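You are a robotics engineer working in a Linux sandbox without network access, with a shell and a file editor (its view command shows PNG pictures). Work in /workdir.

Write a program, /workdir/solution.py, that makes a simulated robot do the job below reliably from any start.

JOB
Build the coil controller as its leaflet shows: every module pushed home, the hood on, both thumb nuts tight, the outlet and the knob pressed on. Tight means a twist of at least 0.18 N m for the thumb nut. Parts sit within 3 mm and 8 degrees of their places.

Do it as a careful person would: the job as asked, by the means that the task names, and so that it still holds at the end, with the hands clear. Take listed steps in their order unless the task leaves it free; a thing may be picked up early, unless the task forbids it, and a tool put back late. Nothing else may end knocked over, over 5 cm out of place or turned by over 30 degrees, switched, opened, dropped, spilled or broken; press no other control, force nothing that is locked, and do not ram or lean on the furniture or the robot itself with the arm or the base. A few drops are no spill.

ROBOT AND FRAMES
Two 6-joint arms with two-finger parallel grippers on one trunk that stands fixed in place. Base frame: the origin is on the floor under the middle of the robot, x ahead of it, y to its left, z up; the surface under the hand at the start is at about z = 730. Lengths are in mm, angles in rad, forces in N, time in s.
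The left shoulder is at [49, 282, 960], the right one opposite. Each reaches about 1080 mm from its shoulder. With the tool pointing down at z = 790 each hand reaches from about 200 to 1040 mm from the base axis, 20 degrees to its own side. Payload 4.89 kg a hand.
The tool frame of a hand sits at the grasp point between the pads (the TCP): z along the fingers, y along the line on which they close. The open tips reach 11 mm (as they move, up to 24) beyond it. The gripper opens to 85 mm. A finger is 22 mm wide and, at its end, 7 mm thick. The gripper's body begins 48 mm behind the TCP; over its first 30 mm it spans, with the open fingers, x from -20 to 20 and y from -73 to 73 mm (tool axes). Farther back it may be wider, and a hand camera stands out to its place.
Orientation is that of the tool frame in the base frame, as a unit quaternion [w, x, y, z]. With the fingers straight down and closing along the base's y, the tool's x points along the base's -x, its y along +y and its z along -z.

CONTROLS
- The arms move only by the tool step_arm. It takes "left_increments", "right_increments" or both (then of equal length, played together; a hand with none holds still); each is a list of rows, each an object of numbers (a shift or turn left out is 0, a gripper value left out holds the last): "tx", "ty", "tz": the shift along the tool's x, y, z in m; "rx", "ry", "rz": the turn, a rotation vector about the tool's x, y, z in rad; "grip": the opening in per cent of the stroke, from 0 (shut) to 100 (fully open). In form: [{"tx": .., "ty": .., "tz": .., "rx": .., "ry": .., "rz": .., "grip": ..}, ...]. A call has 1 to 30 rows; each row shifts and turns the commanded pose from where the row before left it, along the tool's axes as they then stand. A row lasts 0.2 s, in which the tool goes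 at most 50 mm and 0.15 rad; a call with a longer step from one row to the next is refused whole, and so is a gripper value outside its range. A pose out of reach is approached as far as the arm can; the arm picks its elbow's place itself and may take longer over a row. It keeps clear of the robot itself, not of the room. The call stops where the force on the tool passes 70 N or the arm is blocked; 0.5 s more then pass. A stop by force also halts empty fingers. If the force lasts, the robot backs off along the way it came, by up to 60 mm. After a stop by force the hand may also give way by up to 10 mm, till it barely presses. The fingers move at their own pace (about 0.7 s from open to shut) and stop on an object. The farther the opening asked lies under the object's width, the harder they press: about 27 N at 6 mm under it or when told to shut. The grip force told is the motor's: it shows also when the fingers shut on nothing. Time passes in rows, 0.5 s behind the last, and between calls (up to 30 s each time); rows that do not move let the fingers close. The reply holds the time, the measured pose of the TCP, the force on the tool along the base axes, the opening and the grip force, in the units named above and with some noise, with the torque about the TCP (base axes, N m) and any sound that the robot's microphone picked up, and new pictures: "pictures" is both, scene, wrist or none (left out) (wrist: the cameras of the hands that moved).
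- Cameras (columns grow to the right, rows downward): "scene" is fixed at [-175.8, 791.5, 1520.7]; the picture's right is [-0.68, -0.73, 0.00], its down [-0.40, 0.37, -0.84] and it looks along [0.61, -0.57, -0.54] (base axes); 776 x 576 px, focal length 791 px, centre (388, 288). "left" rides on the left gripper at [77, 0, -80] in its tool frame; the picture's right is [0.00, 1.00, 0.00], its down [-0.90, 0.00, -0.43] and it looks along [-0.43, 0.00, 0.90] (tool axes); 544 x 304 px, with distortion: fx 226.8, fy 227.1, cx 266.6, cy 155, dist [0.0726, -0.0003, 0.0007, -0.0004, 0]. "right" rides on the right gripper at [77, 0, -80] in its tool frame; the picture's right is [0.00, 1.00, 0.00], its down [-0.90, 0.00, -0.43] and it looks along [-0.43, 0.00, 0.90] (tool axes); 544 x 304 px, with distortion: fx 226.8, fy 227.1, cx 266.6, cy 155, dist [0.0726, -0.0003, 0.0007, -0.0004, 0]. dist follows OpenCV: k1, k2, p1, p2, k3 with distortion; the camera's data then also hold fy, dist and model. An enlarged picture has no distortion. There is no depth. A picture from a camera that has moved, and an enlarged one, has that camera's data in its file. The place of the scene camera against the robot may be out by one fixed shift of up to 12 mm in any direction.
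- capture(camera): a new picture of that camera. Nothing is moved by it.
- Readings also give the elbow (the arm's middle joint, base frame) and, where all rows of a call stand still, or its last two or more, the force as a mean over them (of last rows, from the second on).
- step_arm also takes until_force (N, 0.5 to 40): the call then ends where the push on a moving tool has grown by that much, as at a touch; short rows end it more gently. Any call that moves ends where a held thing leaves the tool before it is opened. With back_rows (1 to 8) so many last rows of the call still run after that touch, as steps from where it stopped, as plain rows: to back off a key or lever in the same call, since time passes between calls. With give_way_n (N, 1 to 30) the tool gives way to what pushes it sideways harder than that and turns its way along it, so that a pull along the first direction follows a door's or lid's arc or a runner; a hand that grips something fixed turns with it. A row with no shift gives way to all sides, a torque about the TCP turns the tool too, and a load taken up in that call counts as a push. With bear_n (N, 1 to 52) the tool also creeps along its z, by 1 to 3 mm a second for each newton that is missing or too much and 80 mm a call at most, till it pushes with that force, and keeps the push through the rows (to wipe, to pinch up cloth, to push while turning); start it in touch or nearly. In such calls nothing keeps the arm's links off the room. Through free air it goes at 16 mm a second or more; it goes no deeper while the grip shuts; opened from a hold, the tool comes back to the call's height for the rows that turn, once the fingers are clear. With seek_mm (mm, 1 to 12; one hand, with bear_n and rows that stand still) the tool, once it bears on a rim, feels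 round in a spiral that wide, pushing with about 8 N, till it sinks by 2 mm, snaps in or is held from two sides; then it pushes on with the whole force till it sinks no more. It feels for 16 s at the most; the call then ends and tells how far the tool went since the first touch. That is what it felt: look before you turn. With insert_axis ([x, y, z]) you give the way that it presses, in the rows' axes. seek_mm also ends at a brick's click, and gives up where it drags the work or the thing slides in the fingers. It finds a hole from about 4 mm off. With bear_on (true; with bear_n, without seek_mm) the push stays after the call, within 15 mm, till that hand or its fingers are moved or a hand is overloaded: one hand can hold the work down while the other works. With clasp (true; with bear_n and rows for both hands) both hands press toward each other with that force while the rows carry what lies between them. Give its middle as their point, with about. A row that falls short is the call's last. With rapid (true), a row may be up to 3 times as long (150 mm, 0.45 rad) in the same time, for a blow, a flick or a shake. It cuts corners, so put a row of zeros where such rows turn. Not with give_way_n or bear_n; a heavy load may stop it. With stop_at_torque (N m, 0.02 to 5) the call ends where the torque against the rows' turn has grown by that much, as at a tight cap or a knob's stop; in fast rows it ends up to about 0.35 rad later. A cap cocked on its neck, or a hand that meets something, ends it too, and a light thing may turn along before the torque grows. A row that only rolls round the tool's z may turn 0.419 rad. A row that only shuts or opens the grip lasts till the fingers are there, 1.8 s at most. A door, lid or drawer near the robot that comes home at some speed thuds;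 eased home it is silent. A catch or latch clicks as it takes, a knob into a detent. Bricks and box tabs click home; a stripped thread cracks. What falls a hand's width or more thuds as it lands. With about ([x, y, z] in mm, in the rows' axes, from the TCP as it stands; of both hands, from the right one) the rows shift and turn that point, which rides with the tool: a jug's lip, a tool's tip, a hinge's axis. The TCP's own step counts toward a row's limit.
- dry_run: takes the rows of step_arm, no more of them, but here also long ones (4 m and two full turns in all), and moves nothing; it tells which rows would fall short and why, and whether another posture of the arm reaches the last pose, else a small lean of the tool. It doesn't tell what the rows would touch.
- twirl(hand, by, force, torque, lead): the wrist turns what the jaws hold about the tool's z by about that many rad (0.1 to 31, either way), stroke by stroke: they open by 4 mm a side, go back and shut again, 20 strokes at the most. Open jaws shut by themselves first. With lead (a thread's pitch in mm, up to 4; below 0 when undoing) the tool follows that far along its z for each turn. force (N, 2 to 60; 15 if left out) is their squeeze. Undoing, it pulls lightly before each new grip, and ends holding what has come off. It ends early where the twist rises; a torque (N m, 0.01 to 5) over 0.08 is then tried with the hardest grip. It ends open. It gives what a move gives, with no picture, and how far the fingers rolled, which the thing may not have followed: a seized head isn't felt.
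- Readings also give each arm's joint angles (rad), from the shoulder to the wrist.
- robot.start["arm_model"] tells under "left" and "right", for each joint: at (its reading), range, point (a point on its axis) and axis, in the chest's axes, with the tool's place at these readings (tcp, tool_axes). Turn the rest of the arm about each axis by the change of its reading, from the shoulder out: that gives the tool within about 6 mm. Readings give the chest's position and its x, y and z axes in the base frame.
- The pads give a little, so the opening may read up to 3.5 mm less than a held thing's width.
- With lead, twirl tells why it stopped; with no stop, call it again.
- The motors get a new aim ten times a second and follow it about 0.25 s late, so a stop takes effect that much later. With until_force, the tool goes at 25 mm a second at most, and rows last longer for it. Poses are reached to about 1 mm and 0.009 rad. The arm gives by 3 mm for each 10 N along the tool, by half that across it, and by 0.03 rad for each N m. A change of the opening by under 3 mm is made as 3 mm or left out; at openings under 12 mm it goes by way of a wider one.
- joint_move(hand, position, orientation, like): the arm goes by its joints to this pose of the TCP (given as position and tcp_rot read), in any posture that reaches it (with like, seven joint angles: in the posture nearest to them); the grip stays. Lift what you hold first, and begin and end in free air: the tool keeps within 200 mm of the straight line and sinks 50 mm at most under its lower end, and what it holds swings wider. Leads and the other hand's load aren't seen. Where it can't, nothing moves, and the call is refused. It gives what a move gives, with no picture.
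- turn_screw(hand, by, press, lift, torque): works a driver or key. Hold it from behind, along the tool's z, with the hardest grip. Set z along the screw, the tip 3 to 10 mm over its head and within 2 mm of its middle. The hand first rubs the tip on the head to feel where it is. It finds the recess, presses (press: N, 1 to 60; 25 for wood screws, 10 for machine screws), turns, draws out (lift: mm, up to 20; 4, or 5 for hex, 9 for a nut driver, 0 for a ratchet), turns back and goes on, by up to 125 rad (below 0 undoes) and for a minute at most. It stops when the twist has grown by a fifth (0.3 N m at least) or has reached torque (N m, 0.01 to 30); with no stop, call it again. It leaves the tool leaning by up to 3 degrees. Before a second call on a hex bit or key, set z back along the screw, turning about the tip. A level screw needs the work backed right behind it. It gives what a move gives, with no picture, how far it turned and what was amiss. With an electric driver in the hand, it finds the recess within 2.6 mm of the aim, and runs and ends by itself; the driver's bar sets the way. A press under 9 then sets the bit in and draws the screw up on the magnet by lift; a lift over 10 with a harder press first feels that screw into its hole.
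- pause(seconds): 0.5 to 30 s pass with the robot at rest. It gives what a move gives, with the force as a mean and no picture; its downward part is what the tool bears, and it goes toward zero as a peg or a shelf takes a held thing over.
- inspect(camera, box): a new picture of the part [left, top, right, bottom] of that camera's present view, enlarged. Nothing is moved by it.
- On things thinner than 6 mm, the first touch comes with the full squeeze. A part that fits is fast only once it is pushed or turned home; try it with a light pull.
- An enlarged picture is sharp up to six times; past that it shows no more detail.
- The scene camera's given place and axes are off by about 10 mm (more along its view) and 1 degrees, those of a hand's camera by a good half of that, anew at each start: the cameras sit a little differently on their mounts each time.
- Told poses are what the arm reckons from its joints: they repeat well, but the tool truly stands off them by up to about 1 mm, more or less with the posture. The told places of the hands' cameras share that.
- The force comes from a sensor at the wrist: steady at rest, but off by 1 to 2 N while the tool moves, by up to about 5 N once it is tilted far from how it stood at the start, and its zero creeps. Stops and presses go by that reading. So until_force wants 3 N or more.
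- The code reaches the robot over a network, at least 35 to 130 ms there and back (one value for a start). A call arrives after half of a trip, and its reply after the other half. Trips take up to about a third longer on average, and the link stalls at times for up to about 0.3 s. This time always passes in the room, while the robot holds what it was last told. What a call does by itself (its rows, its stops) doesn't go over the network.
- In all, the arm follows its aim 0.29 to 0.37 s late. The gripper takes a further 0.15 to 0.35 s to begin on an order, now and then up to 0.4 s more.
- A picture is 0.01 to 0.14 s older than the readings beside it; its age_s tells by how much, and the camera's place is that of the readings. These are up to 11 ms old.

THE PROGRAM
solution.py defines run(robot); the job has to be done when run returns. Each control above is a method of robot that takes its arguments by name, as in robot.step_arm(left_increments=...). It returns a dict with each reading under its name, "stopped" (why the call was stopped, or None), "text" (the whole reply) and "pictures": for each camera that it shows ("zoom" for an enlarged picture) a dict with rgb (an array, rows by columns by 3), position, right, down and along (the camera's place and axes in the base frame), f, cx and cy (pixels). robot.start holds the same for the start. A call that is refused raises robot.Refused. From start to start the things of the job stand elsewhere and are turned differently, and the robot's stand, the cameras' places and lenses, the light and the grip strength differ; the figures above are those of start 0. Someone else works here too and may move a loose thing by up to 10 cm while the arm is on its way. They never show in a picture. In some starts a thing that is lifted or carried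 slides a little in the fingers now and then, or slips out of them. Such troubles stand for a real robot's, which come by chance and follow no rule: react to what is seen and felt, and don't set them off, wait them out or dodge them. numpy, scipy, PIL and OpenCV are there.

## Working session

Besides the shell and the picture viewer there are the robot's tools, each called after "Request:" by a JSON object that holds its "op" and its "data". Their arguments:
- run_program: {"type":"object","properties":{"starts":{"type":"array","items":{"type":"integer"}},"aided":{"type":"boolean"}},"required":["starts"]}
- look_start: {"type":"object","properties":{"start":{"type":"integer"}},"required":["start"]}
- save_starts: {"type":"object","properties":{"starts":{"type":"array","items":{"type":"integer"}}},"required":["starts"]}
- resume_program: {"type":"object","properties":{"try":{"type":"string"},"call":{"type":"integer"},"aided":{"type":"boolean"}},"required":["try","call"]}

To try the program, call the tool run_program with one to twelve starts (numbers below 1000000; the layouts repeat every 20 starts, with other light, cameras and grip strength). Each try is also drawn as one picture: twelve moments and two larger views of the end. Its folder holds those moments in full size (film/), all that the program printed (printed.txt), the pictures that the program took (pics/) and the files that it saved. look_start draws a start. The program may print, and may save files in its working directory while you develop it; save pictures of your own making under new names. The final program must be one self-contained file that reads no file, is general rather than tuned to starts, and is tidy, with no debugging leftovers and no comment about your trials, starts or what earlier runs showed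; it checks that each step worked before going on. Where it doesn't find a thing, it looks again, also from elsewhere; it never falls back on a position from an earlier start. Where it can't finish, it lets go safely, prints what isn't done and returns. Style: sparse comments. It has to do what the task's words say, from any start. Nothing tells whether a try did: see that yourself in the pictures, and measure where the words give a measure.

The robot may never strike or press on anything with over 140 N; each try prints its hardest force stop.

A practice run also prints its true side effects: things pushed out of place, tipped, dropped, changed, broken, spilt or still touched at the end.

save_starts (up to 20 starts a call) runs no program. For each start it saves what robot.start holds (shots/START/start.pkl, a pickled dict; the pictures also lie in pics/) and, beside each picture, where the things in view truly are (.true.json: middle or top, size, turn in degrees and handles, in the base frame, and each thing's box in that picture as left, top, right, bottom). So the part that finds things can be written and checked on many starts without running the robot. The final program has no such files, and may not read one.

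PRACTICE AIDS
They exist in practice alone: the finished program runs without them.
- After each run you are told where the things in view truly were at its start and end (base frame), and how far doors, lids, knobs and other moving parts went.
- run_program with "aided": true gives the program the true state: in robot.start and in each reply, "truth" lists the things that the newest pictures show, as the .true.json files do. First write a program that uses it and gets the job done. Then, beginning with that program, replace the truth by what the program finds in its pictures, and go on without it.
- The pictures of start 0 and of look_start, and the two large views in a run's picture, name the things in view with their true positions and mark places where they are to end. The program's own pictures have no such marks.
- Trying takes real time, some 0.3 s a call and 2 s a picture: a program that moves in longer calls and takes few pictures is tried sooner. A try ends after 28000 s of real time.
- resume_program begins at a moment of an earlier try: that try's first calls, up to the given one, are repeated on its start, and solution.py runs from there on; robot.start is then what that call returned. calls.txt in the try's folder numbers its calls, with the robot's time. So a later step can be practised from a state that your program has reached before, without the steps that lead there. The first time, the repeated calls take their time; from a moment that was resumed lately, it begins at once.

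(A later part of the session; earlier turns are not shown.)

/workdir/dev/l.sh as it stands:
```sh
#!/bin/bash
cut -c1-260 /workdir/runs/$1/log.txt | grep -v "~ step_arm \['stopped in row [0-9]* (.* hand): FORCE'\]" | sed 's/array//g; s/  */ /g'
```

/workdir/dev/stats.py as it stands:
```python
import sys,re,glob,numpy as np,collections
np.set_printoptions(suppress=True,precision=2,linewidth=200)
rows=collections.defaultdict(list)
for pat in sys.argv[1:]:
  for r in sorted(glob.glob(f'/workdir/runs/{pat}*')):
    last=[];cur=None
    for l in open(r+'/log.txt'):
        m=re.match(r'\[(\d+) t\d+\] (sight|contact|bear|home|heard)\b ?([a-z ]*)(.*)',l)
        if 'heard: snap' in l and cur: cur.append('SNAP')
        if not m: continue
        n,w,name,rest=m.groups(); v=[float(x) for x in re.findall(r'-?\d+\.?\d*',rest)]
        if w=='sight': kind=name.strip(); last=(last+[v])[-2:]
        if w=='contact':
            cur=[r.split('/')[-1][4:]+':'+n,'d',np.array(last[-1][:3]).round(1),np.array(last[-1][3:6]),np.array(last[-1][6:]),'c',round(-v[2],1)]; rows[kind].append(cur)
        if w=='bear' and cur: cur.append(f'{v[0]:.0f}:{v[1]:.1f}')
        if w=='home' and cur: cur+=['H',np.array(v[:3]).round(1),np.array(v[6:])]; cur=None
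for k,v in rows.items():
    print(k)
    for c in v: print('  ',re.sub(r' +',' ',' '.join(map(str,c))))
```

```bash
cd /workdir && cat src/f_search.py src/g_grasps.py
```

```text
# ---------------------------------------------------------------- looking for things

def overview(hand, place):
    view = hand.look(place, 2000, 500)
    pixels = view.smooth.reshape(-1, 3)
    light = pixels.mean(1)
    low, high = np.percentile(light, (50, 95))
    table = (light > low) & (light < high)
    hand.balance = (1 / np.median(pixels[table] / light[table, None], 0)).astype(np.float32)
    return view


def spot(shape, views):
    """Rough poses of the chassis in views from high above, the likeliest first."""
    found = []
    for view in views:
        start = shift(*view.at_height(view.size / 2, TABLE))
        rough = best([x for a in circle(0.07) for x in snaps(shape, start @ turn(a * Z), view, 2000, 1)], 12)
        found += best([x for _, T in rough for x in snaps(shape, T, view, 16, 1)])
    return [T for _, T in best(found, 2)]


def calibrate(hand, T):
    """Looks at the chassis from all round to learn how the camera sits; gives the chassis, if it is one."""
    place, side = T[:3, 3] + 20 * Z, hand.side * np.pi / 2
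    views = [hand.look(place, 260, distance, slant, bearing)
             for distance, slant, bearing in ((250, 0, -side), (250, 0.7, np.pi), (290, 0.35, side), (250, 0.2, np.pi))]
    T = solve_mount(CHASSIS, T, views)
    note('calibrated', hand.name, T, support(CHASSIS, T, views))  #dbg
    if support(CHASSIS, T, views) > 0.7:
        return T
    hand.mount = MOUNT
    return None


def get_bearings(cell):
    """Finds the chassis and the leaflet, and brings both hands to agree on where the chassis is."""
    for x, y in ((640, 170), (640, 60), (540, 260), (720, 120)):
        views = [overview(hand, vec(x, hand.side * y, TABLE)) for hand in cell.hands]
        for T in spot(CHASSIS, views):
            cell.leaflet = find_leaflet(views, T[:3, 3])[1]
            first = calibrate(cell.left, T)
            second = None if first is None else calibrate(cell.right, first)
            if second is not None and norm((first - second)[:3, 3]) < 8:
                cell.chassis = pose((*(first + second)[:2, 3] / 2, TABLE), rot(heading((first + second)[:, 0]) * Z))
                for hand, seen in zip(cell.hands, (first, second)):
                    hand.bias, hand.arm.room = (cell.chassis - seen)[:3, 3], cell.room
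                    hand.T = shift(*hand.bias) @ hand.T
                cell.leaflet = find_leaflet(views, cell.chassis[:3, 3])[1]
                return
    raise Failed('the chassis is not to be seen')


def anchor(cell, views, part, others):
    """Measures the chassis anew and shifts each view to agree with it at the part's seat; tells whether it is there."""
    T = fit(cell.assembly, cell.chassis, views, (4, 2.5, 1.5, 1), (4, 4, 0.01, 1e-4, 1e-4, 0.015), others=others)
    local = cell.assembly.around(part.seat, 200 if part.kind is HOOD else 36)
    poses = [fit(local, T, [view], (1.5, 1, 0.6, 0.4), (0.7, 0.7, 0.7, 1e-4, 1e-4, 1e-4), others=others) for view in views]
    scores = [support(local, P, [view], others) for P, view in zip(poses, views)]
    note('anchor', twist(inv(cell.chassis) @ T), [(P - T)[:3, 3] for P in poses], np.array(scores), support(cell.assembly, T, views, others, slack=0.8))  #dbg
    if max(scores) < 0.3 or support(cell.assembly, T, views, others, slack=0.8) < 0.33:
        return False
    cell.chassis = T
    for view, P, score in zip(views, poses, scores):
        if score > 0.3:
            view.tool = shift(*(T - P)[:3, 3]) @ view.tool
    return True


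def find_chassis(cell, hand):
    """Looks for the chassis again after it has been moved."""
    for dx, dy in ((0, 0), (-60, 70), (-60, -70)):
        view = hand.look(cell.chassis[:3, 3] + (dx, dy, 0), 520, 440)
        found = [x for a in circle(0.05) for x in snaps(cell.assembly, cell.chassis @ turn(a * Z), view, 200, 2)]
        T = fit(cell.assembly, best(found)[0][1], [view], (6, 4, 2.5, 1.5, 1), (9, 9, 0.01, 1e-4, 1e-4, 0.1))
        note('chassis again', T, support(cell.assembly, T, [view]))  #dbg
        if support(cell.assembly, T, [view]) > 0.45:
            cell.chassis = T
            return
    raise Failed('the chassis is not to be seen')


def tile(cell, place):
    return cell.hand_for(place).look(vec(*place[:2], TABLE + 10), 400, 420)


def sightings(cell, part, views, everywhere):
    """Places that look like this part, the likeliest first."""
    kind, found = part.kind, []
    known = [(LEAFLET, cell.leaflet)] + [(p.kind.shape, p.T) for p in cell.parts if p.T is not None]
    if everywhere:
        known += [(p.kind.shape, cell.seat(p)) for p in cell.parts if p.fitted and p.kind is not HOOD]
    else:
        known += [(cell.assembly, cell.chassis)]
    for view in views:
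        view.cover(known)
        if kind.hue and kind is not HOOD:
            seeds = view.blobs(kind.hue, 25, TABLE + 20)[:4]
        else:
            rests = [P for P in kind.rests(1) if everywhere or P[2, 2] > -0.5]
            seeds = [kind.centre(T) for _, T in scan(kind.shape, rests, view, 1 if kind is HOOD else 2, 3)]
        for seed in seeds:
            place = cell.ground(view.at_height(view.project(seed), cell.ground(seed, part)[2] + kind.height / 2), part)
            others = cell.near(place, part)
            for _, T in guesses(kind, place, view, others, 18, 3):
                T = fit(kind.shape, T, [view], (2, 1.5, 1), (3, 3, 3, 0.1, 0.1, 0.1), others=others)
                edges, colour = support(kind.shape, T, [view], others), likeness(kind, T, [view], others)
                if colour > 0.12 and edges > (0.2 if kind.hue else 0.45):
                    whole = view.shows(apply(T, kind.shape.corners)).mean()
                    found.append(((edges + colour) * likely(kind, T, others) * whole, kind.centre(T)))
        view.forget()
    places = []
    for _, place in best(found, 60):
        if all(norm((place - other)[:2]) > 20 for other in places):
            places.append(place)
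    note('sightings', kind.name, [p.round() for p in places[:4]])  #dbg
    return places[:4]


def examine(cell, part, place):
    """Measures the part from close by, and tells whether it is there."""
    kind, hand = part.kind, cell.hand_for(place)
    width, distance = (330, 300) if kind is HOOD else (140, 250)
    place = cell.ground(place, part)
    others = cell.near(place, part)
    views = [hand.look(place + kind.height / 2 * Z, width, distance)]
    starts = guesses(kind, place, views[0], others, 24, 8)
    if starts[0][0] < (0.3 if max(likeness(kind, T, views, others) for _, T in starts) > 0.1 else 0.6):
        note('not there', kind.name, place, starts[0][0])  #dbg
        return False
    views.append(hand.look(kind.centre(starts[0][1]), 0.87 * width, distance - 45, 0.5, np.pi))
    T = measure(kind, starts, views, others)
    keep(f'examine {kind.name}', views, kind.shape, T, others)  #dbg
    note('examine', kind.name, T, np.array([support(kind.shape, T, [v], others) for v in views]), likeness(kind, T, views, others), likely(kind, T, others))  #dbg
    known = [(p.kind, cell.seat(p) if p.fitted else p.T) for p in cell.parts if p is not part and p.kind is not HOOD]
    taken = any(P is not None and other.shape.distance(apply(inv(P), [kind.centre(T)]))[0] < 1 for other, P in known)
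    if taken and kind is not HOOD or not is_there(kind, T, views, others):
        return False
    if kind.is_round and T[2, 2] > 0.95:
        # Hidden pins lie as they were set down, or else along the block's length.
        along = cell.trays.get(BLOCK, cell.chassis)[:3, 0] if part.pins is None else part.pins
        along = along * np.sign(along @ cell.chassis[:3, 0] + 1e-6)
        T = T @ turn(heading(T[:3, :3].T @ along) * Z)
    part.T, part.place = T, kind.centre(T)
    return True


def search(cell, part, views, everywhere):
    for place in sightings(cell, part, views, everywhere):
        try:
            if examine(cell, part, place):
                return True
        except Failed:
            note('examine failed', _tb.format_exc()[-200:])  #dbg
            continue
    return False


def find_tray(cell, shape, views):
    """Finds the block or the mat in views from high above, then measures it from nearer by."""
    known = [(cell.assembly, cell.chassis)] + [item for item in cell.trays.items() if item[0] is not shape]
    found = []
    for view in views:
        view.cover(known + [(LEAFLET, cell.leaflet)])
        found += [(score, T) for score, T in flat_guesses(shape, view)
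                  if score > 0.4 and all(norm((T - P)[:2, 3]) > 150 for _, P in known)]
    for _, T in best(found, 2):
        view = cell.hand_for(T[:3, 3]).look(T[:3, 3], 520, 400)
        others = [item for item in cell.solids() if item[0] is not shape]
        T = fit(shape, T, [view], (4, 2.5, 1.5, 1), (9, 9, 0.1, 1e-3, 1e-3, 0.1), others=others)
        note('tray', _, support(shape, T, [view], others, slack=1), T)  #dbg
        if support(shape, T, [view], others, slack=1) > 0.45:
            cell.trays[shape] = T
            return


def take_stock(cell):
    """Finds the block, the mat and every loose part that is in plain view."""
    middle = cell.chassis[:3, 3]
    overviews = [overview(hand, middle + hand.side * 250 * Y) for hand in cell.hands]
    for shape in (BLOCK, MAT):
        find_tray(cell, shape, overviews)
    tiles = {hand: [tile(cell, middle + (x, hand.side * y, 0))
                    for x, y in ((-90, 110), (-90, 240), (-90, 370), (120, 370), (120, 240), (120, 110))]
             for hand in cell.hands}
    for kind in (HOOD, RELAY, FUSE, CARD, CAPACITOR, PROBE, NUT, POWER, HEAT_SINK, KNOB, OUTLET):
        for part in cell.parts:
            if part.kind is kind:
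                tray = cell.trays.get(BLOCK if part.seat[2] == SOCKET_TOP else MAT)
                part.place = middle if tray is None else tray[:3, 3]
                hands = cell.hands if tray is None else [cell.hand_for(part.place)]
                search(cell, part, overviews if kind is HOOD else [view for h in hands for view in tiles[h]], False)


def find(cell, part):
    """Looks where the part was last, then farther and farther afield."""
    for shape, T in list(cell.trays.items()):
        if shape.distance(apply(inv(T), [part.place]))[0] < 70:
            find_tray(cell, shape, [overview(cell.hand_for(T[:3, 3]), T[:3, 3])])
    if examine(cell, part, part.place):
        return
    places = np.r_[[part.place], part.place + grid(np.arange(-480, 481, 240), np.arange(-845, 846, 130), [0])]
    places = places[(np.abs(places[:, 0] - 630) < 330) & (np.abs(places[:, 1] - cell.chassis[1, 3]) < 620)]
    for place in sorted(places, key=lambda p: norm((p - part.place) * (0.7, 1, 0))):
        try:
            view = overview(cell.hand_for(place), place) if part.kind is HOOD else tile(cell, place)
        except Failed:
            continue
        if search(cell, part, [view], True):
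            return
    raise Lost(f'the {part.kind.name} is not to be seen')
# ---------------------------------------------------------------- choosing grasps

DEPTHS = (16, 12, 10)


class Grasp:
    """A way to hold a part: tool is the tool's pose in the part's axes, depth how far the tips reach over it."""

    def __init__(self, width, across, along, tips, depth, spare, cost):
        self.width, self.least, self.opening, self.depth = width, width - 4.5, width + spare, depth
        self.tool = pose(tips - tip(width) * along, frame(along, across))
        self.cost = cost + 0.15 * (9 - spare)
        self.solid = gripper(round(self.opening), round(width))


def from_top(kind, depths=DEPTHS, asides=(0,)):
    turns = circle(np.pi / (12 if kind.is_round else 2))
    for a, depth, aside, spare in itertools.product(turns, depths, asides, (9, 5)):
        across = rot(a * Z) @ Y
        middle, size = (DISPLAY_AT, DISPLAY) if kind is HOOD else ((0, 0), kind.size[:2])
        width = size[0] if kind.is_round else np.abs(across[:2]) @ size
        if depth <= kind.height - 3:
            cost = 0.12 * (16 - depth) + 0.6 * max(0, 10 - depth) + 0.6 * abs(across[0]) + 0.02 * (across[1] < 0)
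            tips = vec(*middle, kind.height - depth) + aside * np.cross(across, Z)
            yield Grasp(width, across, -Z, tips, depth, spare, cost + 0.1 * abs(aside))


def from_side(kind, T, heights):
    """Grasps of a lying or upturned part, with the middle of the pads at these heights on it."""
    down = -T[2, :3]
    level = heading(down) + np.pi / 2
    turns = (0, np.pi / 2) if not kind.is_round else circle(0.4, np.pi) if down[2] > 0.8 else level + vec(0, -0.3, 0.3)
    for a in turns:
        across = rot(a * Z) @ X
        inward = np.cross(across, Z)
        inward = inward * np.sign(inward @ down + 1e-6)
        width, thick = (kind.size[0] if kind.is_round else np.abs(v) @ kind.size for v in (across, inward))
        for pitch, beyond, z, sign, spare in itertools.product((0, -0.35, 0.35, 0.97, 1.57), (10, 8, 5.5, 4, 2.5),
                                                               heights, (1, -1), (9, 5)):
            along = np.cos(pitch) * inward + np.sin(pitch) * Z
            cost = 0.2 * (10 - beyond) + 0.03 * abs(kind.height / 2 - z) + 0.5 * (sign * np.cross(across, along)[2] > 0)
            yield Grasp(width, sign * across, along, z * Z + beyond * along, thick / 2 + beyond, spare,
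                        cost + 2 * (abs(pitch) == 0.35) + 2 * (beyond < 3 and thick < 21))


def askew(kind, T):
    """Grasps across one end of a lying part that turn it a little as they shut."""
    for grasp in from_side(kind, T, (-2, kind.height + 1, kind.height + 4)):
        if grasp.opening > grasp.width + 6:
            for a in (-0.5, -0.28, 0.28, 0.5):
                skewed = copy.copy(grasp)
                grip = apply(grasp.tool, tip(grasp.width) * Z)
                end = np.clip(grip[2], 4, kind.height - 4) * Z
                skewed.tool = shift(*end) @ turn(a * grasp.tool[:3, 2]) @ shift(*-end) @ grasp.tool
                skewed.cost += 1 + 4 * abs(a)
                yield skewed


def by_ends(kind, T):
    """Grasps that only serve to take a lying part out of a tight spot."""
    down = -T[2, :3] * (1, 1, 0) + 1e-6
    along = unit(down if kind.is_round else down * (np.abs(down) == np.abs(down).max()))
    for beyond, aside, sign, spare in itertools.product((8, 5.5, 4, 2.5), (0, -3, 3, -6, 6, -8, 8), (1, -1), (9, 5)):
        tips = (kind.height - kind.below) / 2 * Z + beyond * along + aside * np.cross(Z, along)
        grasp = Grasp(kind.height + kind.below, sign * Z, along, tips, 12 + beyond, spare,
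                      1 + 0.2 * (10 - beyond) + 0.15 * abs(aside))
        grasp.least -= kind.below
        yield grasp


def tight(room, least=0.8):
    """The cost of having so little room."""
    return np.inf if room < least else max(0.0, 3.0 - room) * 2 + (20 if room < 0.8 else 0)


def cheapest(options, extra):
    """The option with the least sum of its own cost and an extra one that is dear to work out."""
    choice = np.inf, None
    for cost, option in sorted(options, key=lambda item: item[0]):
        if cost >= choice[0]:
            break
        choice = min(choice, (cost + extra(option), option), key=lambda item: item[0])
    return choice


def best_seat(cell, part, hand, tool, width, steady=False):
    """Of the turns in which the part fits, the one that leaves most room for a hand that holds it so: cost and pose."""
    kind, cloud = part.kind, apply(cell.chassis, cell.assembly.surface)
    turns = [0] if kind.labelled or kind is HOOD else vec(0, np.pi)
    if kind.is_round and kind is not CAPACITOR:
        turns = turns - heading(tool[:, 0])

    def cramped(P):
        return tight(cell.clearance(gripper(round(width + 7), round(width)), cell.seat(part) @ P @ tool, cloud))

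    def awkward(P):
        x = (cell.chassis @ P @ tool)[:3, 0]
        return 9 * (x @ hand.T[:3, 0] < 0) if steady else 0.3 * (hand.side * x[1] < 0)

    return cheapest([(awkward(turn(a * Z)), turn(a * Z)) for a in turns], cramped)


def top_grasps(cell, part, hand, depths=DEPTHS):
    """The grasps with which this hand can fit the part, with their costs."""
    seats = {}
    for grasp in from_top(part.kind, depths):
        key = (grasp.tool.round(2).tobytes() if part.kind is CAPACITOR or not part.kind.is_round else grasp.depth)
        if key not in seats:
            seats[key] = best_seat(cell, part, hand, grasp.tool, grasp.width)[0]
        if np.isfinite(seats[key]):
            yield grasp.cost + seats[key], grasp


def partner(options, solid, tool):
    """The best of these grasps beside a hand that already holds the part with that tool pose."""
    points = apply(tool, solid.surface)
    points = points[np.linalg.norm(points, axis=1) < 150]
    return cheapest(options, lambda grasp: tight(grasp.solid.distance(apply(inv(grasp.tool), points)).min()))


def choose_grasp(cell, part):
    """The hand, its grasp, and what follows: 'fit' at once, 'pass' to the other hand, or 'move' to a free place."""
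    kind, T = part.kind, part.T
    cloud = cell.cloud(part)
    cloud = cloud[np.linalg.norm(cloud - T[:3, 3], axis=1) < 260]
    first = cell.hand_for(T[:3, 3])

    def trouble(option):
        hand, grasp, then = option
        tool = T @ grasp.tool
        cost = 0.0
        for back in (0, 12, 30):
            cost = max(cost, tight(cell.clearance(grasp.solid, tool @ shift(z=-back), cloud, TABLE - 0.8), -1.5))
            if cost == np.inf:
                return cost
        if not (hand.arm.reaches(tool) and hand.arm.reaches(shift(z=110) @ tool)):
            return np.inf
        return cost + (partner(tops[hand.other], grasp.solid, grasp.tool)[0] if then == 'pass' else 0)

    tops = {hand: list(top_grasps(cell, part, hand)) for hand in cell.hands}
    for hand in (first, first.other):
        options = [(cost, grasp, 'fit') for cost, grasp in tops[hand]]
        if kind is not HOOD:
            low, middle = max(kind.height - 25, -1), kind.height / 2
            options += [(grasp.cost + 3, grasp, 'pass') for grasp in from_side(kind, T, (low, middle))]
            options += [(grasp.cost + 8 + 3 * part.moves, grasp, 'move') for grasp in (
                *from_side(kind, T, (-2, middle, kind.height - 3, kind.height + 3)), *from_top(kind, asides=(0, -5, 5)),
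                *by_ends(kind, T), *askew(kind, T))]
        leans = [angle(T[:3, :3] @ grasp.tool[:3, 2], -Z) for _, grasp, _ in options]
        cost, choice = cheapest([(cost + lean, (hand, grasp, then))
                                 for (cost, grasp, then), lean in zip(options, leans) if lean < 0.85], trouble)
        if choice:
            note('grasp', kind.name, hand.name, choice[2], cost, choice[1].tool, choice[1].opening)  #dbg
            return choice
    raise Failed(f'the fingers find no room at the {kind.name}')
```

```bash
cd /workdir && cat src/h_job.py
```

```text
# ---------------------------------------------------------------- handling parts

def pick(cell, part, hand, grasp):
    kind = part.kind
    hand.travel(part.T @ grasp.tool @ shift(z=-50), grasp.opening)
    view, others = hand.shoot(part.place, 2 * kind.size[0] + 60), cell.near(part.place, part)
    fits = [fit(kind.shape, T, [view], (1.5, 1, 0.7, 0.5), (1, 1, 1, 0.01, 0.01, 0.01), others=others)
            for T in (part.T, snap(kind.shape, part.T, view, 10, 2, others))]
    score, T = best((support(kind.shape, T, [view], others), T) for T in fits)[0]
    moved, part.T = norm((T - part.T)[:3, 3]), None
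    keep(f'pick {kind.name}', [view], kind.shape, T, others)  #dbg
    note('pick', kind.name, moved, support(kind.shape, T, [view], others), likeness(kind, T, [view], others))  #dbg
    if moved > 3.5 or score < 0.45 or likeness(kind, T, [view], others) < kind.share / 2:
        raise Failed(f'the {kind.name} is no longer where it was')
    goal = T @ grasp.tool
    if not hand.feel(goal, 5):
        note('touched', twist(inv(goal) @ hand.T))  #dbg
        if hand.miss(goal) > 3:
            hand.play([goal @ shift(z=-50)], step=15)
            raise Failed(f'the fingers met something at the {kind.name}')
        hand.play([hand.T @ shift(z=-1)], still=1)
    hand.take(part, T, grasp)
    note('took', hand.gap, twist(inv(goal) @ hand.T))  #dbg
    hand.held, part.origin = inv(grasp.tool), goal


def put_down(cell, hand):
    """Sets the load on a free spot of the table; the hood goes back to where it came from."""
    part = hand.load
    if part.kind is HOOD:
        goal = part.origin
    else:
        goal = pose(R=rot(attitude(hand.T[:3, :3])[1] * Z) @ DOWN)
        goal = shift(z=TABLE + 0.5 - apply(goal, hand.points('corners'))[:, 2].min()) @ goal
        cloud = cell.cloud()[::5, :2]
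        spots = grid(np.arange(400, cell.chassis[0, 3] + 61, 20), hand.T[1, 3] + np.arange(-240, 241, 20))
        spots = spots[(hand.side * spots[:, 1] > -80) & (np.abs(spots[:, 1] - cell.chassis[1, 3] - 40) < 400)]
        room = np.array([np.linalg.norm(cloud - p, axis=1).min() for p in spots])
        score = np.minimum(room, 85) - 0.1 * np.linalg.norm(spots - hand.T[:2, 3], axis=1)
        goal = shift(*spots[np.argmax(score)]) @ goal
    hand.travel(shift(z=14) @ goal)
    hand.feel(shift(z=-0.5) @ goal, 4, 3)
    T = hand.T @ hand.held
    part.place, part.pins, part.moves = part.kind.centre(T), T[:3, 0], part.moves + 1
    hand.let_go()


def sight(hand, views, others=(), spin=True):
    """Measures how the load sits in the hand."""
    kind = hand.load.kind
    T = remeasure(kind, hand.T @ hand.held, hand.T, views, others, spin)
    keep(f'sight {kind.name}', views, kind.shape, T, others)  #dbg
    note('sight', kind.name, twist(inv(hand.T) @ T @ inv(hand.held)), np.array([support(kind.shape, T, [v], others) for v in views]))  #dbg
    if support(kind.shape, T, views, others) < 0.35:
        raise Failed(f'the {kind.name} does not sit in the fingers as it should')
    hand.held = inv(hand.T) @ T


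def meeting(cell, giver, theirs):
    """A pose of the load in front of the robot at which the other hand reaches it, too."""
    mine, cloud = inv(giver.held), cell.cloud()
    local = frame(mine[:3, 2] + theirs[:3, 2] - 0.02 * mine[:3, 0], mine[:3, 2] - theirs[:3, 2])
    for up, yaw, x in itertools.product((15, 70, 130), (0, 0.4, -0.4, 0.8, -0.8), (450, 540, 390)):
        T = pose((x, 0, TRAVEL + up), frame(-Z, rot(yaw * Z) @ (-giver.side * Y)) @ local.T)
        T = T @ shift(*-giver.load.kind.middle)
        tools = ((giver, T @ mine), (giver.other, T @ theirs), (giver.other, T @ theirs @ shift(z=-80)))
        if all(hand.arm.reaches(tool) and hand.clearance(tool, cloud) > 22 for hand, tool in tools):
            return T
    raise Failed('the hands cannot meet')


def hand_over(cell, giver):
    part, taker = giver.load, giver.other
    options = list(top_grasps(cell, part, taker, DEPTHS + (8, 6.5)))

    def choose(options):
        grasp = partner(options, giver.solid, inv(giver.held))[1]
        if grasp is None:
            raise Failed(f'the {part.kind.name} leaves no room for the other hand')
        return grasp

    grasp = choose(options)
    T = meeting(cell, giver, grasp.tool)
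    giver.travel(T @ inv(giver.held))
    taker.travel(T @ grasp.tool @ shift(z=-60), 50, beside=True)
    views = [hand.shoot(part.kind.centre(T), 110) for hand in (giver, taker)]
    views[0].blockers, views[1].blockers = [(taker.solid, taker.T)], [(giver.solid, giver.T)]
    sight(giver, views)
    T = giver.T @ giver.held
    grasp = choose([(cost + norm(twist(inv(taker.T) @ T @ g.tool)[3:]), g) for cost, g in options])
    goal = T @ grasp.tool
    taker.play([goal @ shift(z=-60), goal @ shift(z=-grasp.depth - 8)], step=15, grip=grasp.opening, still=2)
    if not taker.feel(goal, 4, 3):
        note('touched', twist(inv(goal) @ taker.T))  #dbg
        if taker.miss(goal) > max(2, grasp.depth - 7):
            taker.play([goal @ shift(z=-60)], step=15)
            raise Failed('the hands got in each other\'s way')
    taker.take(part, T, grasp)
    note('taken over', taker.gap, grasp.depth, twist(inv(goal) @ taker.T), taker.force)  #dbg
    giver.let_go()
    giver.play([shift(y=70 * giver.side, z=30) @ giver.T], step=30)


# ---------------------------------------------------------------- fitting parts

def watch(cell, hand, part, T, width):
    """Views of the part at T from this hand and from the other, and whether they could be tied to the chassis."""
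    watcher, big = hand.other, part.kind is HOOD
    place, width = (T[:3, 3] + cell.seat(part)[:3, 3]) / 2 + (22 if big else 6) * Z, 400 if big else width
    views = [hand.shoot(place, width), watcher.look(place, width, 380 if big else 320, 1.05, 2.4 * watcher.side, True)]
    views[0].blockers, views[1].blockers = [(watcher.solid, watcher.T)], [(hand.solid, hand.T)]
    tied = anchor(cell, views, part, [(part.kind.shape, T)])
    if not tied: keep('lost anchor', views, cell.assembly, cell.chassis, [(part.kind.shape, T)])  #dbg
    return views, tied


def above(cell, hand, height, steady=True):
    """The tool's pose that holds the load so high over its seat; if steady, turned as the hand is by now."""
    part = hand.load
    spin = best_seat(cell, part, hand, inv(hand.held), hand.width, steady)[1]
    if spin is None:
        raise Failed(f'the {part.kind.name} cannot be fitted as it is held')
    return cell.seat(part) @ shift(z=height) @ spin @ inv(hand.held)


def line_up(cell, hand):
    """Brings the load to just above where it begins to engage: a first look from higher up, then closer ones."""
    part, high = hand.load, True
    for look in range(7):
        goal = above(cell, hand, part.lead + (24 if high else 11), look > 0)
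        if hand.miss(goal) > 45:
            hand.travel(goal)
        elif not hand.feel(goal, 6):
            raise Failed(f'the {part.kind.name} met something above its seat')
        views, tied = watch(cell, hand, part, hand.T @ hand.held, 160 if high else 125)
        if not tied:
            hand.play([shift(z=40) @ hand.raised(hand.T)], step=20)
            find_chassis(cell, hand.other)
            high = True
            continue
        sight(hand, views, [(cell.assembly, cell.chassis)], high)
        off = hand.miss(above(cell, hand, part.lead + (24 if high else 11)))
        if not high and off < 2.5 + 0.3 * look:
            goal = above(cell, hand, part.lead + 4)
            if hand.feel(goal, 6):
                hand.settle(goal, 0.4)
                return
        high = off > 30
    raise Failed(f'the {part.kind.name} could not be lined up')


def bear(cell, hand, force, seek=False):
    """Pushes the load down, and tells how far above its seat it then is."""
    feeling = {'seek_mm': 2.5} if seek else {}
    hand.play([], still=10, bear_n=force, insert_axis=[float(v) for v in -hand.T[2, :3]], **feeling)
    left = (hand.T @ hand.held - cell.seat(hand.load))[2, 3]
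    note('bear', force, left, hand.force)  #dbg
    return left


def press(cell, hand, seek):
    """Pushes the load home, and tells whether it went."""
    part, cell.heard = hand.load, ''
    for force in (14, 26, 38):
        left = bear(cell, hand, force, seek and force == 14)
        if 'snap' in cell.heard or part.kind is HOOD and left < 1.5:
            return True
        if left > part.lead - 1.5 and force > 20:
            break
    return left < 2


def screw(cell, hand):
    """Feels the nut onto its stud and runs it down; tells whether it got on and withstands the twist."""
    part, lowest = hand.load, above(cell, hand, -1)[2, 3]
    if bear(cell, hand, 5) > part.lead - 2.5 and bear(cell, hand, 8, True) > part.lead - 2.5:
        return False
    hand.load = None
    for _ in range(6):
        stop = cell.call('twirl', hand=hand.name, by=20, force=15, torque=TIGHT, lead=PITCH)['stopped']
        note('twirl', hand.T[2, 3] - lowest - 1, hand.gap, stop)  #dbg
        if hand.T[2, 3] < lowest:
            hand.play([shift(z=lowest + 1 - hand.T[2, 3]) @ hand.T], still=1)
        if stop:
            hand.grip(0)
            if hand.gap < hand.width - 4:
                break
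            start, cell.heard = hand.T, ''
            hand.play([start @ turn(0.03 * k * Z) for k in range(1, 16)], stop_at_torque=0.85 * TIGHT)
            note('twist test', 'torque grew' in cell.heard, twist(inv(start) @ hand.T), hand.gap, _CALLS[-1][2][hand.name + '_moment'])  #dbg
            if 'torque grew' in cell.heard:
                return True
            hand.grip(hand.width + 8)
    hand.let_go(hand.width + 8)
    raise Failed('the thumb nut does not tighten')


def is_on_seat(cell, part, T, height):
    d = inv(cell.seat(part)) @ T
    along = 1 if part.kind.is_round else d[0, 0] if part.kind is HOOD else abs(d[0, 0])
    return norm(d[:2, 3]) < 2.7 and -3 < d[2, 3] < height and d[2, 2] > 0.994 and along > 0.99


def is_home(cell, part, hand):
    """Looks at the part that the hand has just let go of."""
    kind, seat = part.kind, cell.seat(part)
    views = watch(cell, hand, part, seat, 140)[0]
    others, found = [(cell.assembly, cell.chassis)], []
    for z in (0, 3, 6, part.lead):
        T = fit(kind.shape, seat @ shift(z=z), views, (2, 1.5, 1, 0.6), (2, 2, 3, 0.05, 0.05, 0.05), others=others)
        found.append((gain(kind.shape, T, views, others), T))
    T = best(found)[0][1]
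    keep(f'home {kind.name}', views, kind.shape, T, others)  #dbg
    note('home', kind.name, twist(inv(cell.seat(part)) @ T), np.array([support(kind.shape, T, [v], others) for v in views]))  #dbg
    if support(kind.shape, T, views, others) > 0.38 and is_on_seat(cell, part, T, 1.8):
        return True
    find_chassis(cell, hand)
    return False


def attempt(cell, part):
    """One go at a part; tells whether it is in its place after it."""
    if part.T is None:
        find(cell, part)
    if is_on_seat(cell, part, part.T, 1.2) and part.fast:
        return True
    engaged = is_on_seat(cell, part, part.T, part.lead - 2)
    hand, grasp, then = choose_grasp(cell, part)
    pick(cell, part, hand, grasp)
    if not engaged:
        part.fast = False
        hand.play([shift(z=20) @ hand.T], step=7)
    if then == 'move':
        put_down(cell, hand)
        return False
    if then == 'pass':
        hand_over(cell, hand)
        hand = hand.other
    part.place = part.kind.centre(cell.seat(part))
    for go in range(3):
        if go or not engaged:
            line_up(cell, hand)
            hand.feel(above(cell, hand, 0), 4, 2)
            note('contact', twist(inv(above(cell, hand, 0)) @ hand.T))  #dbg
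        part.fast = screw(cell, hand) if part.kind is NUT else press(cell, hand, go == 2)
        if part.fast:
            break
        hand.play([above(cell, hand, part.lead + 6)], step=5, still=1)
    else:
        raise Failed(f'the {part.kind.name} does not go in')
    hand.let_go(hand.width + 8)
    return is_home(cell, part, hand)


def free_hands(cell):
    for hand in cell.hands:
        if not hand.load:
            hand.play([hand.raised(hand.T)], step=20)
    for hand in cell.hands:
        if hand.load:
            put_down(cell, hand)


def build(cell):
    for part in cell.parts:
        for _ in range(12):
            try:
                free_hands(cell)
                part.fitted = attempt(cell, part)
            except Lost:
                raise
            except Failed as trouble:
                print(f'Trying again: {trouble}.')
                note('TROUBLE', trouble)  #dbg
                part.T = None
            if part.fitted:
                break
        else:
            raise Failed(f'the {part.kind.name} could not be fitted')
        note('FITTED', part.kind.name)  #dbg
        part.T, cell.assembly = None, cell.assembly.joined(part.kind.shape, part.seat, part.kind is HOOD)


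def run(robot):
    cell = Cell(robot)
    try:
        get_bearings(cell)
        take_stock(cell)
        build(cell)
    except Failed as trouble:
        print(f'Stopped: {trouble}.')
    for step in (functools.partial(free_hands, cell), cell.left.park, cell.right.park):
        try:
            step()
        except Failed as trouble:
            print(f'While clearing away: {trouble}.')
    left = [part.kind.name for part in cell.parts if not part.fitted]
    print('Not done: ' + ', '.join(left) + '.' if left else 'The coil controller is built.')
```

```bash
cd /workdir && python3 dev/stats.py 013 | tail -40; for s in 13; do dev/l.sh 013_start$s | grep -n "TROUBLE\| pick \|touched" | cut -c1-160; done
```

```text
   start11:456 d [-0.1 -0.4 0.4] [-0.02 0. -0. ] [0.85 0.73] c 12.1 5:12.0 8:6.3 H [0.4 0.3 0.6] [0.76 0.81]
   start11:492 d [-0.2 0.2 -0.1] [ 0. 0. -0.] [0.8 0.72] c 12.2 5:12.3 8:6.0 H [ 1. 0.9 -0.2] [0.82 0.78]
   start12:495 d [ 0.2 -0.1 -0.2] [-0.01 -0.01 0. ] [0.84 0.42] c 11.1 5:6.2 H [0.4 0.2 0.6] [0.64 0.71]
   start12:529 d [-0.1 0. 0.3] [ 0.03 -0.01 0. ] [0.86 0.56] c 6.2 5:6.2 H [ 0.7 -0.5 0. ] [0.83 0.63]
   start13:504 d [ 0.3 0.1 -0.1] [-0.01 0. 0. ] [0.84 0.56] c 6.5 5:6.5 H [-0.1 0. 0.5] [0.75 0.64]
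   start13:539 d [ 0.1 -0. 0.2] [-0. 0. 0.] [0.83 0.57] c 5.7 5:5.7 H [ 0.3 -0. -0.2] [0.83 0.63]
   start15:444 d [0.2 0.4 0.1] [ 0. -0.01 0. ] [0.88 0.73] c 6.3 5:6.3 H [-0.1 0.3 0.8] [0.85 0.68]
   start15:477 d [ 0.2 -0.6 -0.1] [-0.02 -0. -0. ] [0.88 0.68] c 6.0 5:6.0 H [-0.4 -0.7 0.4] [0.75 0.71]
   start16:632 d [-0.2 -0.4 0. ] [-0.02 -0. -0. ] [0.81 0.69] c 6.6 5:6.6 H [ 0.6 -0.1 0.6] [0.84 0.82]
   start16:669 d [-0.1 -0. -0. ] [ 0. -0. -0.] [0.81 0.6 ] c 6.1 5:6.1 H [ 1.1 -0.1 -0.2] [0.77 0.8 ]
   start19:454 d [0.2 0.2 0.2] [ 0.01 -0.01 -0. ] [0.79 0.55] c 5.6 5:5.5 H [ 0.3 -0. -0.4] [0.77 0.71]
   start19:489 d [-0.2 -0.1 -0.3] [-0.01 0. -0. ] [0.76 0.63] c 6.2 5:6.2 H [ 0.5 -0.5 -0.1] [0.82 0.73]
   start6:468 d [-0.3 -0.1 0.4] [-0.02 0.01 0. ] [0.83 0.68] c 5.3 5:5.3 H [-0.9 -0.8 0.1] [0.85 0.81]
   start6:501 d [ 0.1 -1.1 0. ] [-0.02 0.01 -0. ] [0.83 0.69] c 6.0 5:6.0 H [-0.1 -0.8 0.2] [0.81 0.77]
   start7:554 d [-0.2 -0.2 0.2] [-0.01 0. 0. ] [0.8 0.75] c 6.5 5:6.5 H [-0.6 -0.2 0.8] [0.77 0.75]
   start7:590 d [0.2 0.3 0.2] [ 0.01 -0.01 -0. ] [0.82 0.67] c 6.0 5:6.0 H [-0.1 0. 0.3] [0.77 0.75]
   start8:500 d [ 0.3 -0.9 -0. ] [-0.02 -0. -0.01] [0.84 0.76] c 12.3 5:12.3 8:6.0 H [-0.6 0.2 0.7] [0.55 0.82]
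   start8:536 d [-0.1 0.4 0.1] [-0.01 0. 0. ] [0.86 0.73] c 6.2 5:6.2 H [-0.4 -0.5 0.1] [0.84 0.71]
outlet
   start10:537 d [-0.3 0.3 -0.5] [ 0.01 -0.01 0. ] [0.8 0.62] c 1.8 14:1.6 SNAP 26:-2.2 H [-0.1 -0.2 0.5] [0.86 0.61]
   start11:526 d [ 0.2 0.2 -0.1] [ 0.01 -0. -0. ] [0.76 0.73] c 2.1 14:1.9 SNAP 26:-2.6 H [-0.5 0. 0.6] [0.82 0.75]
   start12:561 d [-0.2 0.3 0.6] [ 0.02 -0. -0. ] [0.78 0.51] c 1.8 14:1.5 SNAP 26:-2.1 H [ 0.1 -0.1 0.9] [0.87 0.71]
   start13:572 d [ 0.5 -0.1 0. ] [ 0. -0. 0.] [0.72 0.57] c 2.0 14:1.7 SNAP 26:-2.1 H [ 0.1 -0.1 0.8] [0.86 0.67]
   start15:512 d [0.1 0.3 0.2] [0. 0. 0.] [0.79 0.69] c 1.8 14:1.6 SNAP 26:-3.0 H [ 0.1 -0.1 0.8] [0.9 0.77]
   start16:704 d [ 0.1 -0.1 0. ] [-0. 0. 0.] [0.67 0.67] c 2.1 14:1.8 SNAP 26:0.9 H [ 0.2 -0.2 0.8] [0.84 0.76]
   start19:525 d [-0.1 -0. 0.4] [-0.01 0. -0. ] [0.6 0.58] c 1.9 14:1.6 SNAP 26:-2.8 H [-0.3 -0.1 0.5] [0.83 0.54]
   start6:534 d [0.4 0.2 0.4] [ 0. -0. 0.] [0.76 0.72] c 1.7 14:1.5 SNAP 26:0.4 H [ 0.1 -0.1 0.8] [0.87 0.77]
   start7:623 d [ 0.5 0.3 -0. ] [ 0.01 -0.01 0. ] [0.72 0.76] c 2.0 14:1.8 SNAP 26:0.9 H [ 0.2 -0.1 0.8] [0.83 0.76]
   start8:571 d [-0.8 -0.2 0.5] [ 0. -0. 0.] [0.8 0.7] c 1.8 14:1.5 SNAP 26:-0.6 H [ 0.2 -0.2 1. ] [0.85 0.76]
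knob
   start10:568 d [-0.6 -0.3 -0. ] [-0.03 0.02 -0. ] [0.86 0.63] c 11.2 SNAP 14:0.5 H [ 0.7 -0.1 0.9] [0.82 0.72]
   start11:557 d [-0.2 -0. -0.2] [-0. 0. -0.] [0.84 0.86] c 10.8 14:2.3 SNAP 26:-4.7 H [ 0.6 -0.1 1.1] [0.81 0.84]
   start12:592 d [-0.3 -0.5 0.1] [-0.02 0.02 -0. ] [0.83 0.79] c 11.6 14:1.9 SNAP 26:-5.2 H [ 0.6 -0.2 1. ] [0.85 0.72]
   start13:603 d [-0.2 0. 0.1] [-0. 0.01 0. ] [0.86 0.62] c 2.2 14:1.8 SNAP 26:0.5 H [ 0.6 -0. 1.1] [0.82 0.75]
   start15:540 d [-0.1 -0. 0.5] [-0.01 0. 0. ] [0.89 0.8 ] c 10.6 14:1.5 SNAP 26:-8.6 H [ 0.2 -0. 1.3] [0.83 0.88]
   start16:735 d [ 0.2 -0.1 0. ] [-0. 0.01 -0. ] [0.82 0.85] c 2.4 14:2.1 SNAP 26:1.4 H [0.5 0.1 1.2] [0.71 0.86]
   start19:556 d [-0.3 -0. 0.2] [-0.02 0.01 0. ] [0.79 0.66] c 10.9 14:1.8 SNAP 26:-1.9 H [0.5 0.1 1.2] [0.74 0.82]
   start6:568 d [-0. 0.2 -0.1] [ 0. -0. -0.] [0.84 0.86] c 2.5 14:2.2 SNAP 26:1.3 H [0.3 0.1 1.3] [0.8 0.87]
   start7:652 d [-0.2 -1. -0.3] [-0.03 0.02 -0. ] [0.84 0.85] c 2.5 14:2.2 SNAP 26:1.5 H [ 0.3 -0.1 1.3] [0.76 0.86]
   start8:602 d [-0.5 -0.1 0.3] [-0.01 0.01 0. ] [0.81 0.81] c 12.1 14:2.2 SNAP 26:0.7 H [-0.7 -0.1 1.5] [0.81 0.87]
30:[114 t272] pick relay 1.34 0.77 1.0
34:[134 t315] pick relay 0.3 0.62 0.98
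50:[180 t401] pick heat sink 0.39 0.78 1.0
64:[211 t454] pick power module 0.37 0.9 1.0
78:[242 t523] pick fuse 0.33 0.68 0.97
79:[243 t526] touched [ 0.4 -0.03 -7.79 -0. -0. -0. ]
80:[244 t527] TROUBLE the fingers met something at the fuse
84:[259 t571] pick fuse 0.32 0.7 1.0
85:[260 t574] touched [ 0.21 -0.69 -7.71 0. 0. -0.01]
86:[261 t576] TROUBLE the fingers met something at the fuse
90:[276 t620] pick fuse 0.35 0.68 1.0
105:[317 t692] pick probe module 0.67 0.76 1.0
120:[360 t769] pick control card 1.05 0.63 0.24
133:[390 t822] pick capacitor 1.21 0.77 0.65
147:[419 t869] pick hood 0.4 0.74 0.0
148:[419 t869] TROUBLE the hood is no longer where it was
152:[431 t885] pick hood 0.38 0.74 0.0
153:[431 t885] TROUBLE the hood is no longer where it was
157:[443 t903] pick hood 0.25 0.74 0.0
158:[443 t903] TROUBLE the hood is no longer where it was
162:[455 t920] pick hood 0.5 0.74 0.94
174:[486 t974] pick thumb nut 0.27 0.84 0.84
194:[521 t1194] pick thumb nut 0.49 0.84 0.83
214:[556 t1421] pick outlet 0.32 0.75 0.88
228:[585 t1473] pick knob 1.17 0.9 1.0
```

```bash
cd /workdir && for d in runs/013_start*; do echo "$d: $(tail -1 $d/calls.txt | cut -c1-60)"; grep -h "twist test" $d/log.txt | cut -c1-170 | sed 's/array//g; s/  */ /g'; done; grep -il "leant\|blocked" runs/013_*/log.txt; cat dev/k.py | head -30
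```

```text
runs/013_start10: 578 1431.5 s step_arm
[473 t1098] twist test True [-0.05 -0.08 0.3 -0. 0. 0.01] 24.0 [0.12, 0.09, -0.16]
[508 t1315] twist test True [-0.06 0.08 -0. -0. -0. 0.02] 24.3 [0.27, 0.12, -0.12]
runs/013_start11: 568 1459.4 s step_arm
[463 t1119] twist test True [ 0.06 -0.08 -0. 0. 0. 0.01] 23.9 [0.02, -0.09, -0.02]
[499 t1339] twist test True [ 0.1 0.02 -0. 0. 0. 0.02] 24.5 [0.07, -0.02, 0.03]
runs/013_start12: 603 1489.8 s step_arm
[502 t1162] twist test True [ 0.14 0. 0.1 -0. 0. 0.03] 24.0 [0.08, 0.12, -0.26]
[535 t1375] twist test True [ 0. -0. 0.1 0. -0. 0.03] 24.0 [-0.01, 0.02, -0.12]
runs/013_start13: 614 1521.9 s step_arm
[510 t1176] twist test True [ 0. 0. 0. 0. -0. 0.03] 23.9 [0.17, 0.05, -0.11]
[545 t1404] twist test True [0. 0. 0.1 0. 0. 0.01] 23.9 [0.07, -0.11, -0.08]
runs/013_start15: 551 1367.0 s step_arm
[450 t1048] twist test True [0. 0. 0. 0. 0. 0.02] 24.5 [-0.02, -0.02, -0.06]
[483 t1254] twist test True [0. 0. 0. 0. 0. 0.02] 24.1 [-0.1, -0.03, -0.16]
runs/013_start16: 746 1913.0 s step_arm
[638 t1579] twist test True [-0.14 0.03 -0. 0. -0. 0.03] 24.0 [0.02, 0.07, -0.27]
[675 t1792] twist test True [ 0.12 -0.08 0. -0.01 0. 0.04] 24.0 [0.02, 0.03, -0.26]
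runs/013_start19: 567 1338.1 s step_arm
[460 t1011] twist test True [0. 0. 0. 0. 0. 0.03] 24.1 [0.11, -0.11, -0.2]
[495 t1222] twist test True [-0.14 0.02 -0. -0. -0. 0.01] 24.4 [-0.01, 0.11, -0.04]
runs/013_start6: 579 1458.7 s step_arm
[475 t1126] twist test True [-0.13 0.06 0.2 0. 0. 0.03] 24.0 [0.15, 0.12, -0.33]
[507 t1337] twist test True [ 0. 0. 0. -0. 0. 0.05] 24.0 [0.08, -0.08, -0.28]
runs/013_start7: 664 1682.2 s step_arm
[560 t1345] twist test True [ 0.09 0.03 0. -0. 0. 0.03] 24.0 [-0.03, 0.1, -0.25]
[596 t1564] twist test True [-0.09 -0.04 0.1 -0. -0. 0.02] 25.9 [0.03, 0.15, -0.26]
runs/013_start8: 613 1484.2 s step_arm
[507 t1150] twist test True [ 0. 0. 0. -0. -0. 0.03] 24.0 [0.03, -0.03, -0.2]
[542 t1366] twist test True [-0.08 -0.06 0.1 -0. -0. 0.03] 24.0 [0.01, -0.06, -0.2]
import sys,glob,cv2,numpy as np
ims=[]
for a in sys.argv[1:]:
    r,k=a.split(':')
    for c in k.split(','):
        for f in sorted(glob.glob(f'/workdir/runs/{r}/k{int(c):04d}*')):
            im=cv2.imread(f); W=np.zeros((304,1088,3),np.uint8); W[:,:im.shape[1]]=im[:,:1088]
            cv2.putText(W,f.split('runs/')[1],(3,12),0,.42,(0,0,255)); ims.append(W)
cv2.imwrite('/tmp/a.png',np.vstack(ims))
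```

```bash
cd /workdir && ls runs/013_start13 | grep -i "hood\|fuse" | head -30; python3 dev/k.py 013_start13:419,455,242,276; dev/l.sh 013_start13 | sed -n 74,92p | cut -c1-250
```

```text
k0058_examine_hood.jpg
k0069_examine_fuse.jpg
k0242_pick_fuse.jpg
k0255_examine_fuse.jpg
k0259_pick_fuse.jpg
k0272_examine_fuse.jpg
k0276_pick_fuse.jpg
k0284_sight_fuse.jpg
k0296_sight_fuse.jpg
k0300_sight_fuse.jpg
k0311_home_fuse.jpg
k0419_pick_hood.jpg
k0429_examine_hood.jpg
k0431_pick_hood.jpg
k0441_examine_hood.jpg
k0443_pick_hood.jpg
k0453_examine_hood.jpg
k0455_pick_hood.jpg
k0464_sight_hood.jpg
k0468_sight_hood.jpg
k0480_home_hood.jpg
[236 t491] anchor [-0.09 0.05 0. -0. 0. 0. ] [([ 0.07, 0.3 , -0.12]), ([0.15, 0.05, 0.25])] [0.77 0.7 ] 0.84
[236 t491] home power module [ 0.94 -0.42 -0.42 -0.02 -0.01 -0. ] [0.78 0.61]
[236 t491] FITTED power module
[238 t494] grasp fuse left pass 36.18 [ 2.23 20.08 -1. 1.29 1.16 -1.29] 24.0
[242 t523] pick fuse 0.33 0.68 0.97
[243 t526] touched [ 0.4 -0.03 -7.79 -0. -0. -0. ]
[244 t527] TROUBLE the fingers met something at the fuse
[250 t536] tray 0.9 0.92 [667.8 324.62 729.98 -0. 0. 1.57]
[255 t544] examine fuse [661.67 438.04 737.64 1.44 0.84 0.81] [0.74 0.66] 1.0 0.99
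[255 t544] grasp fuse left pass 36.01 [ 5.98 19.3 -1. 1.43 1.05 -1.43] 20.0
[259 t571] pick fuse 0.32 0.7 1.0
[260 t574] touched [ 0.21 -0.69 -7.71 0. 0. -0.01]
[261 t576] TROUBLE the fingers met something at the fuse
[267 t585] tray 0.9 0.92 [667.66 324.76 729.97 -0. 0. 1.57]
[272 t592] examine fuse [661.87 438.28 737.5 1.21 1.09 0.51] [0.76 0.67] 1.0 0.99
[272 t592] grasp fuse left pass 36.49 [-2.35 21.57 -1. 1.13 1.26 -1.13] 20.0
[276 t620] pick fuse 0.35 0.68 1.0
[278 t625] took 14.8 [-0.43 0.27 0.2 0. -0. -0. ]
[284 t635] sight fuse [ 0.45 0.07 0.12 -0. -0.01 0.02] [0.64 0.76]
```

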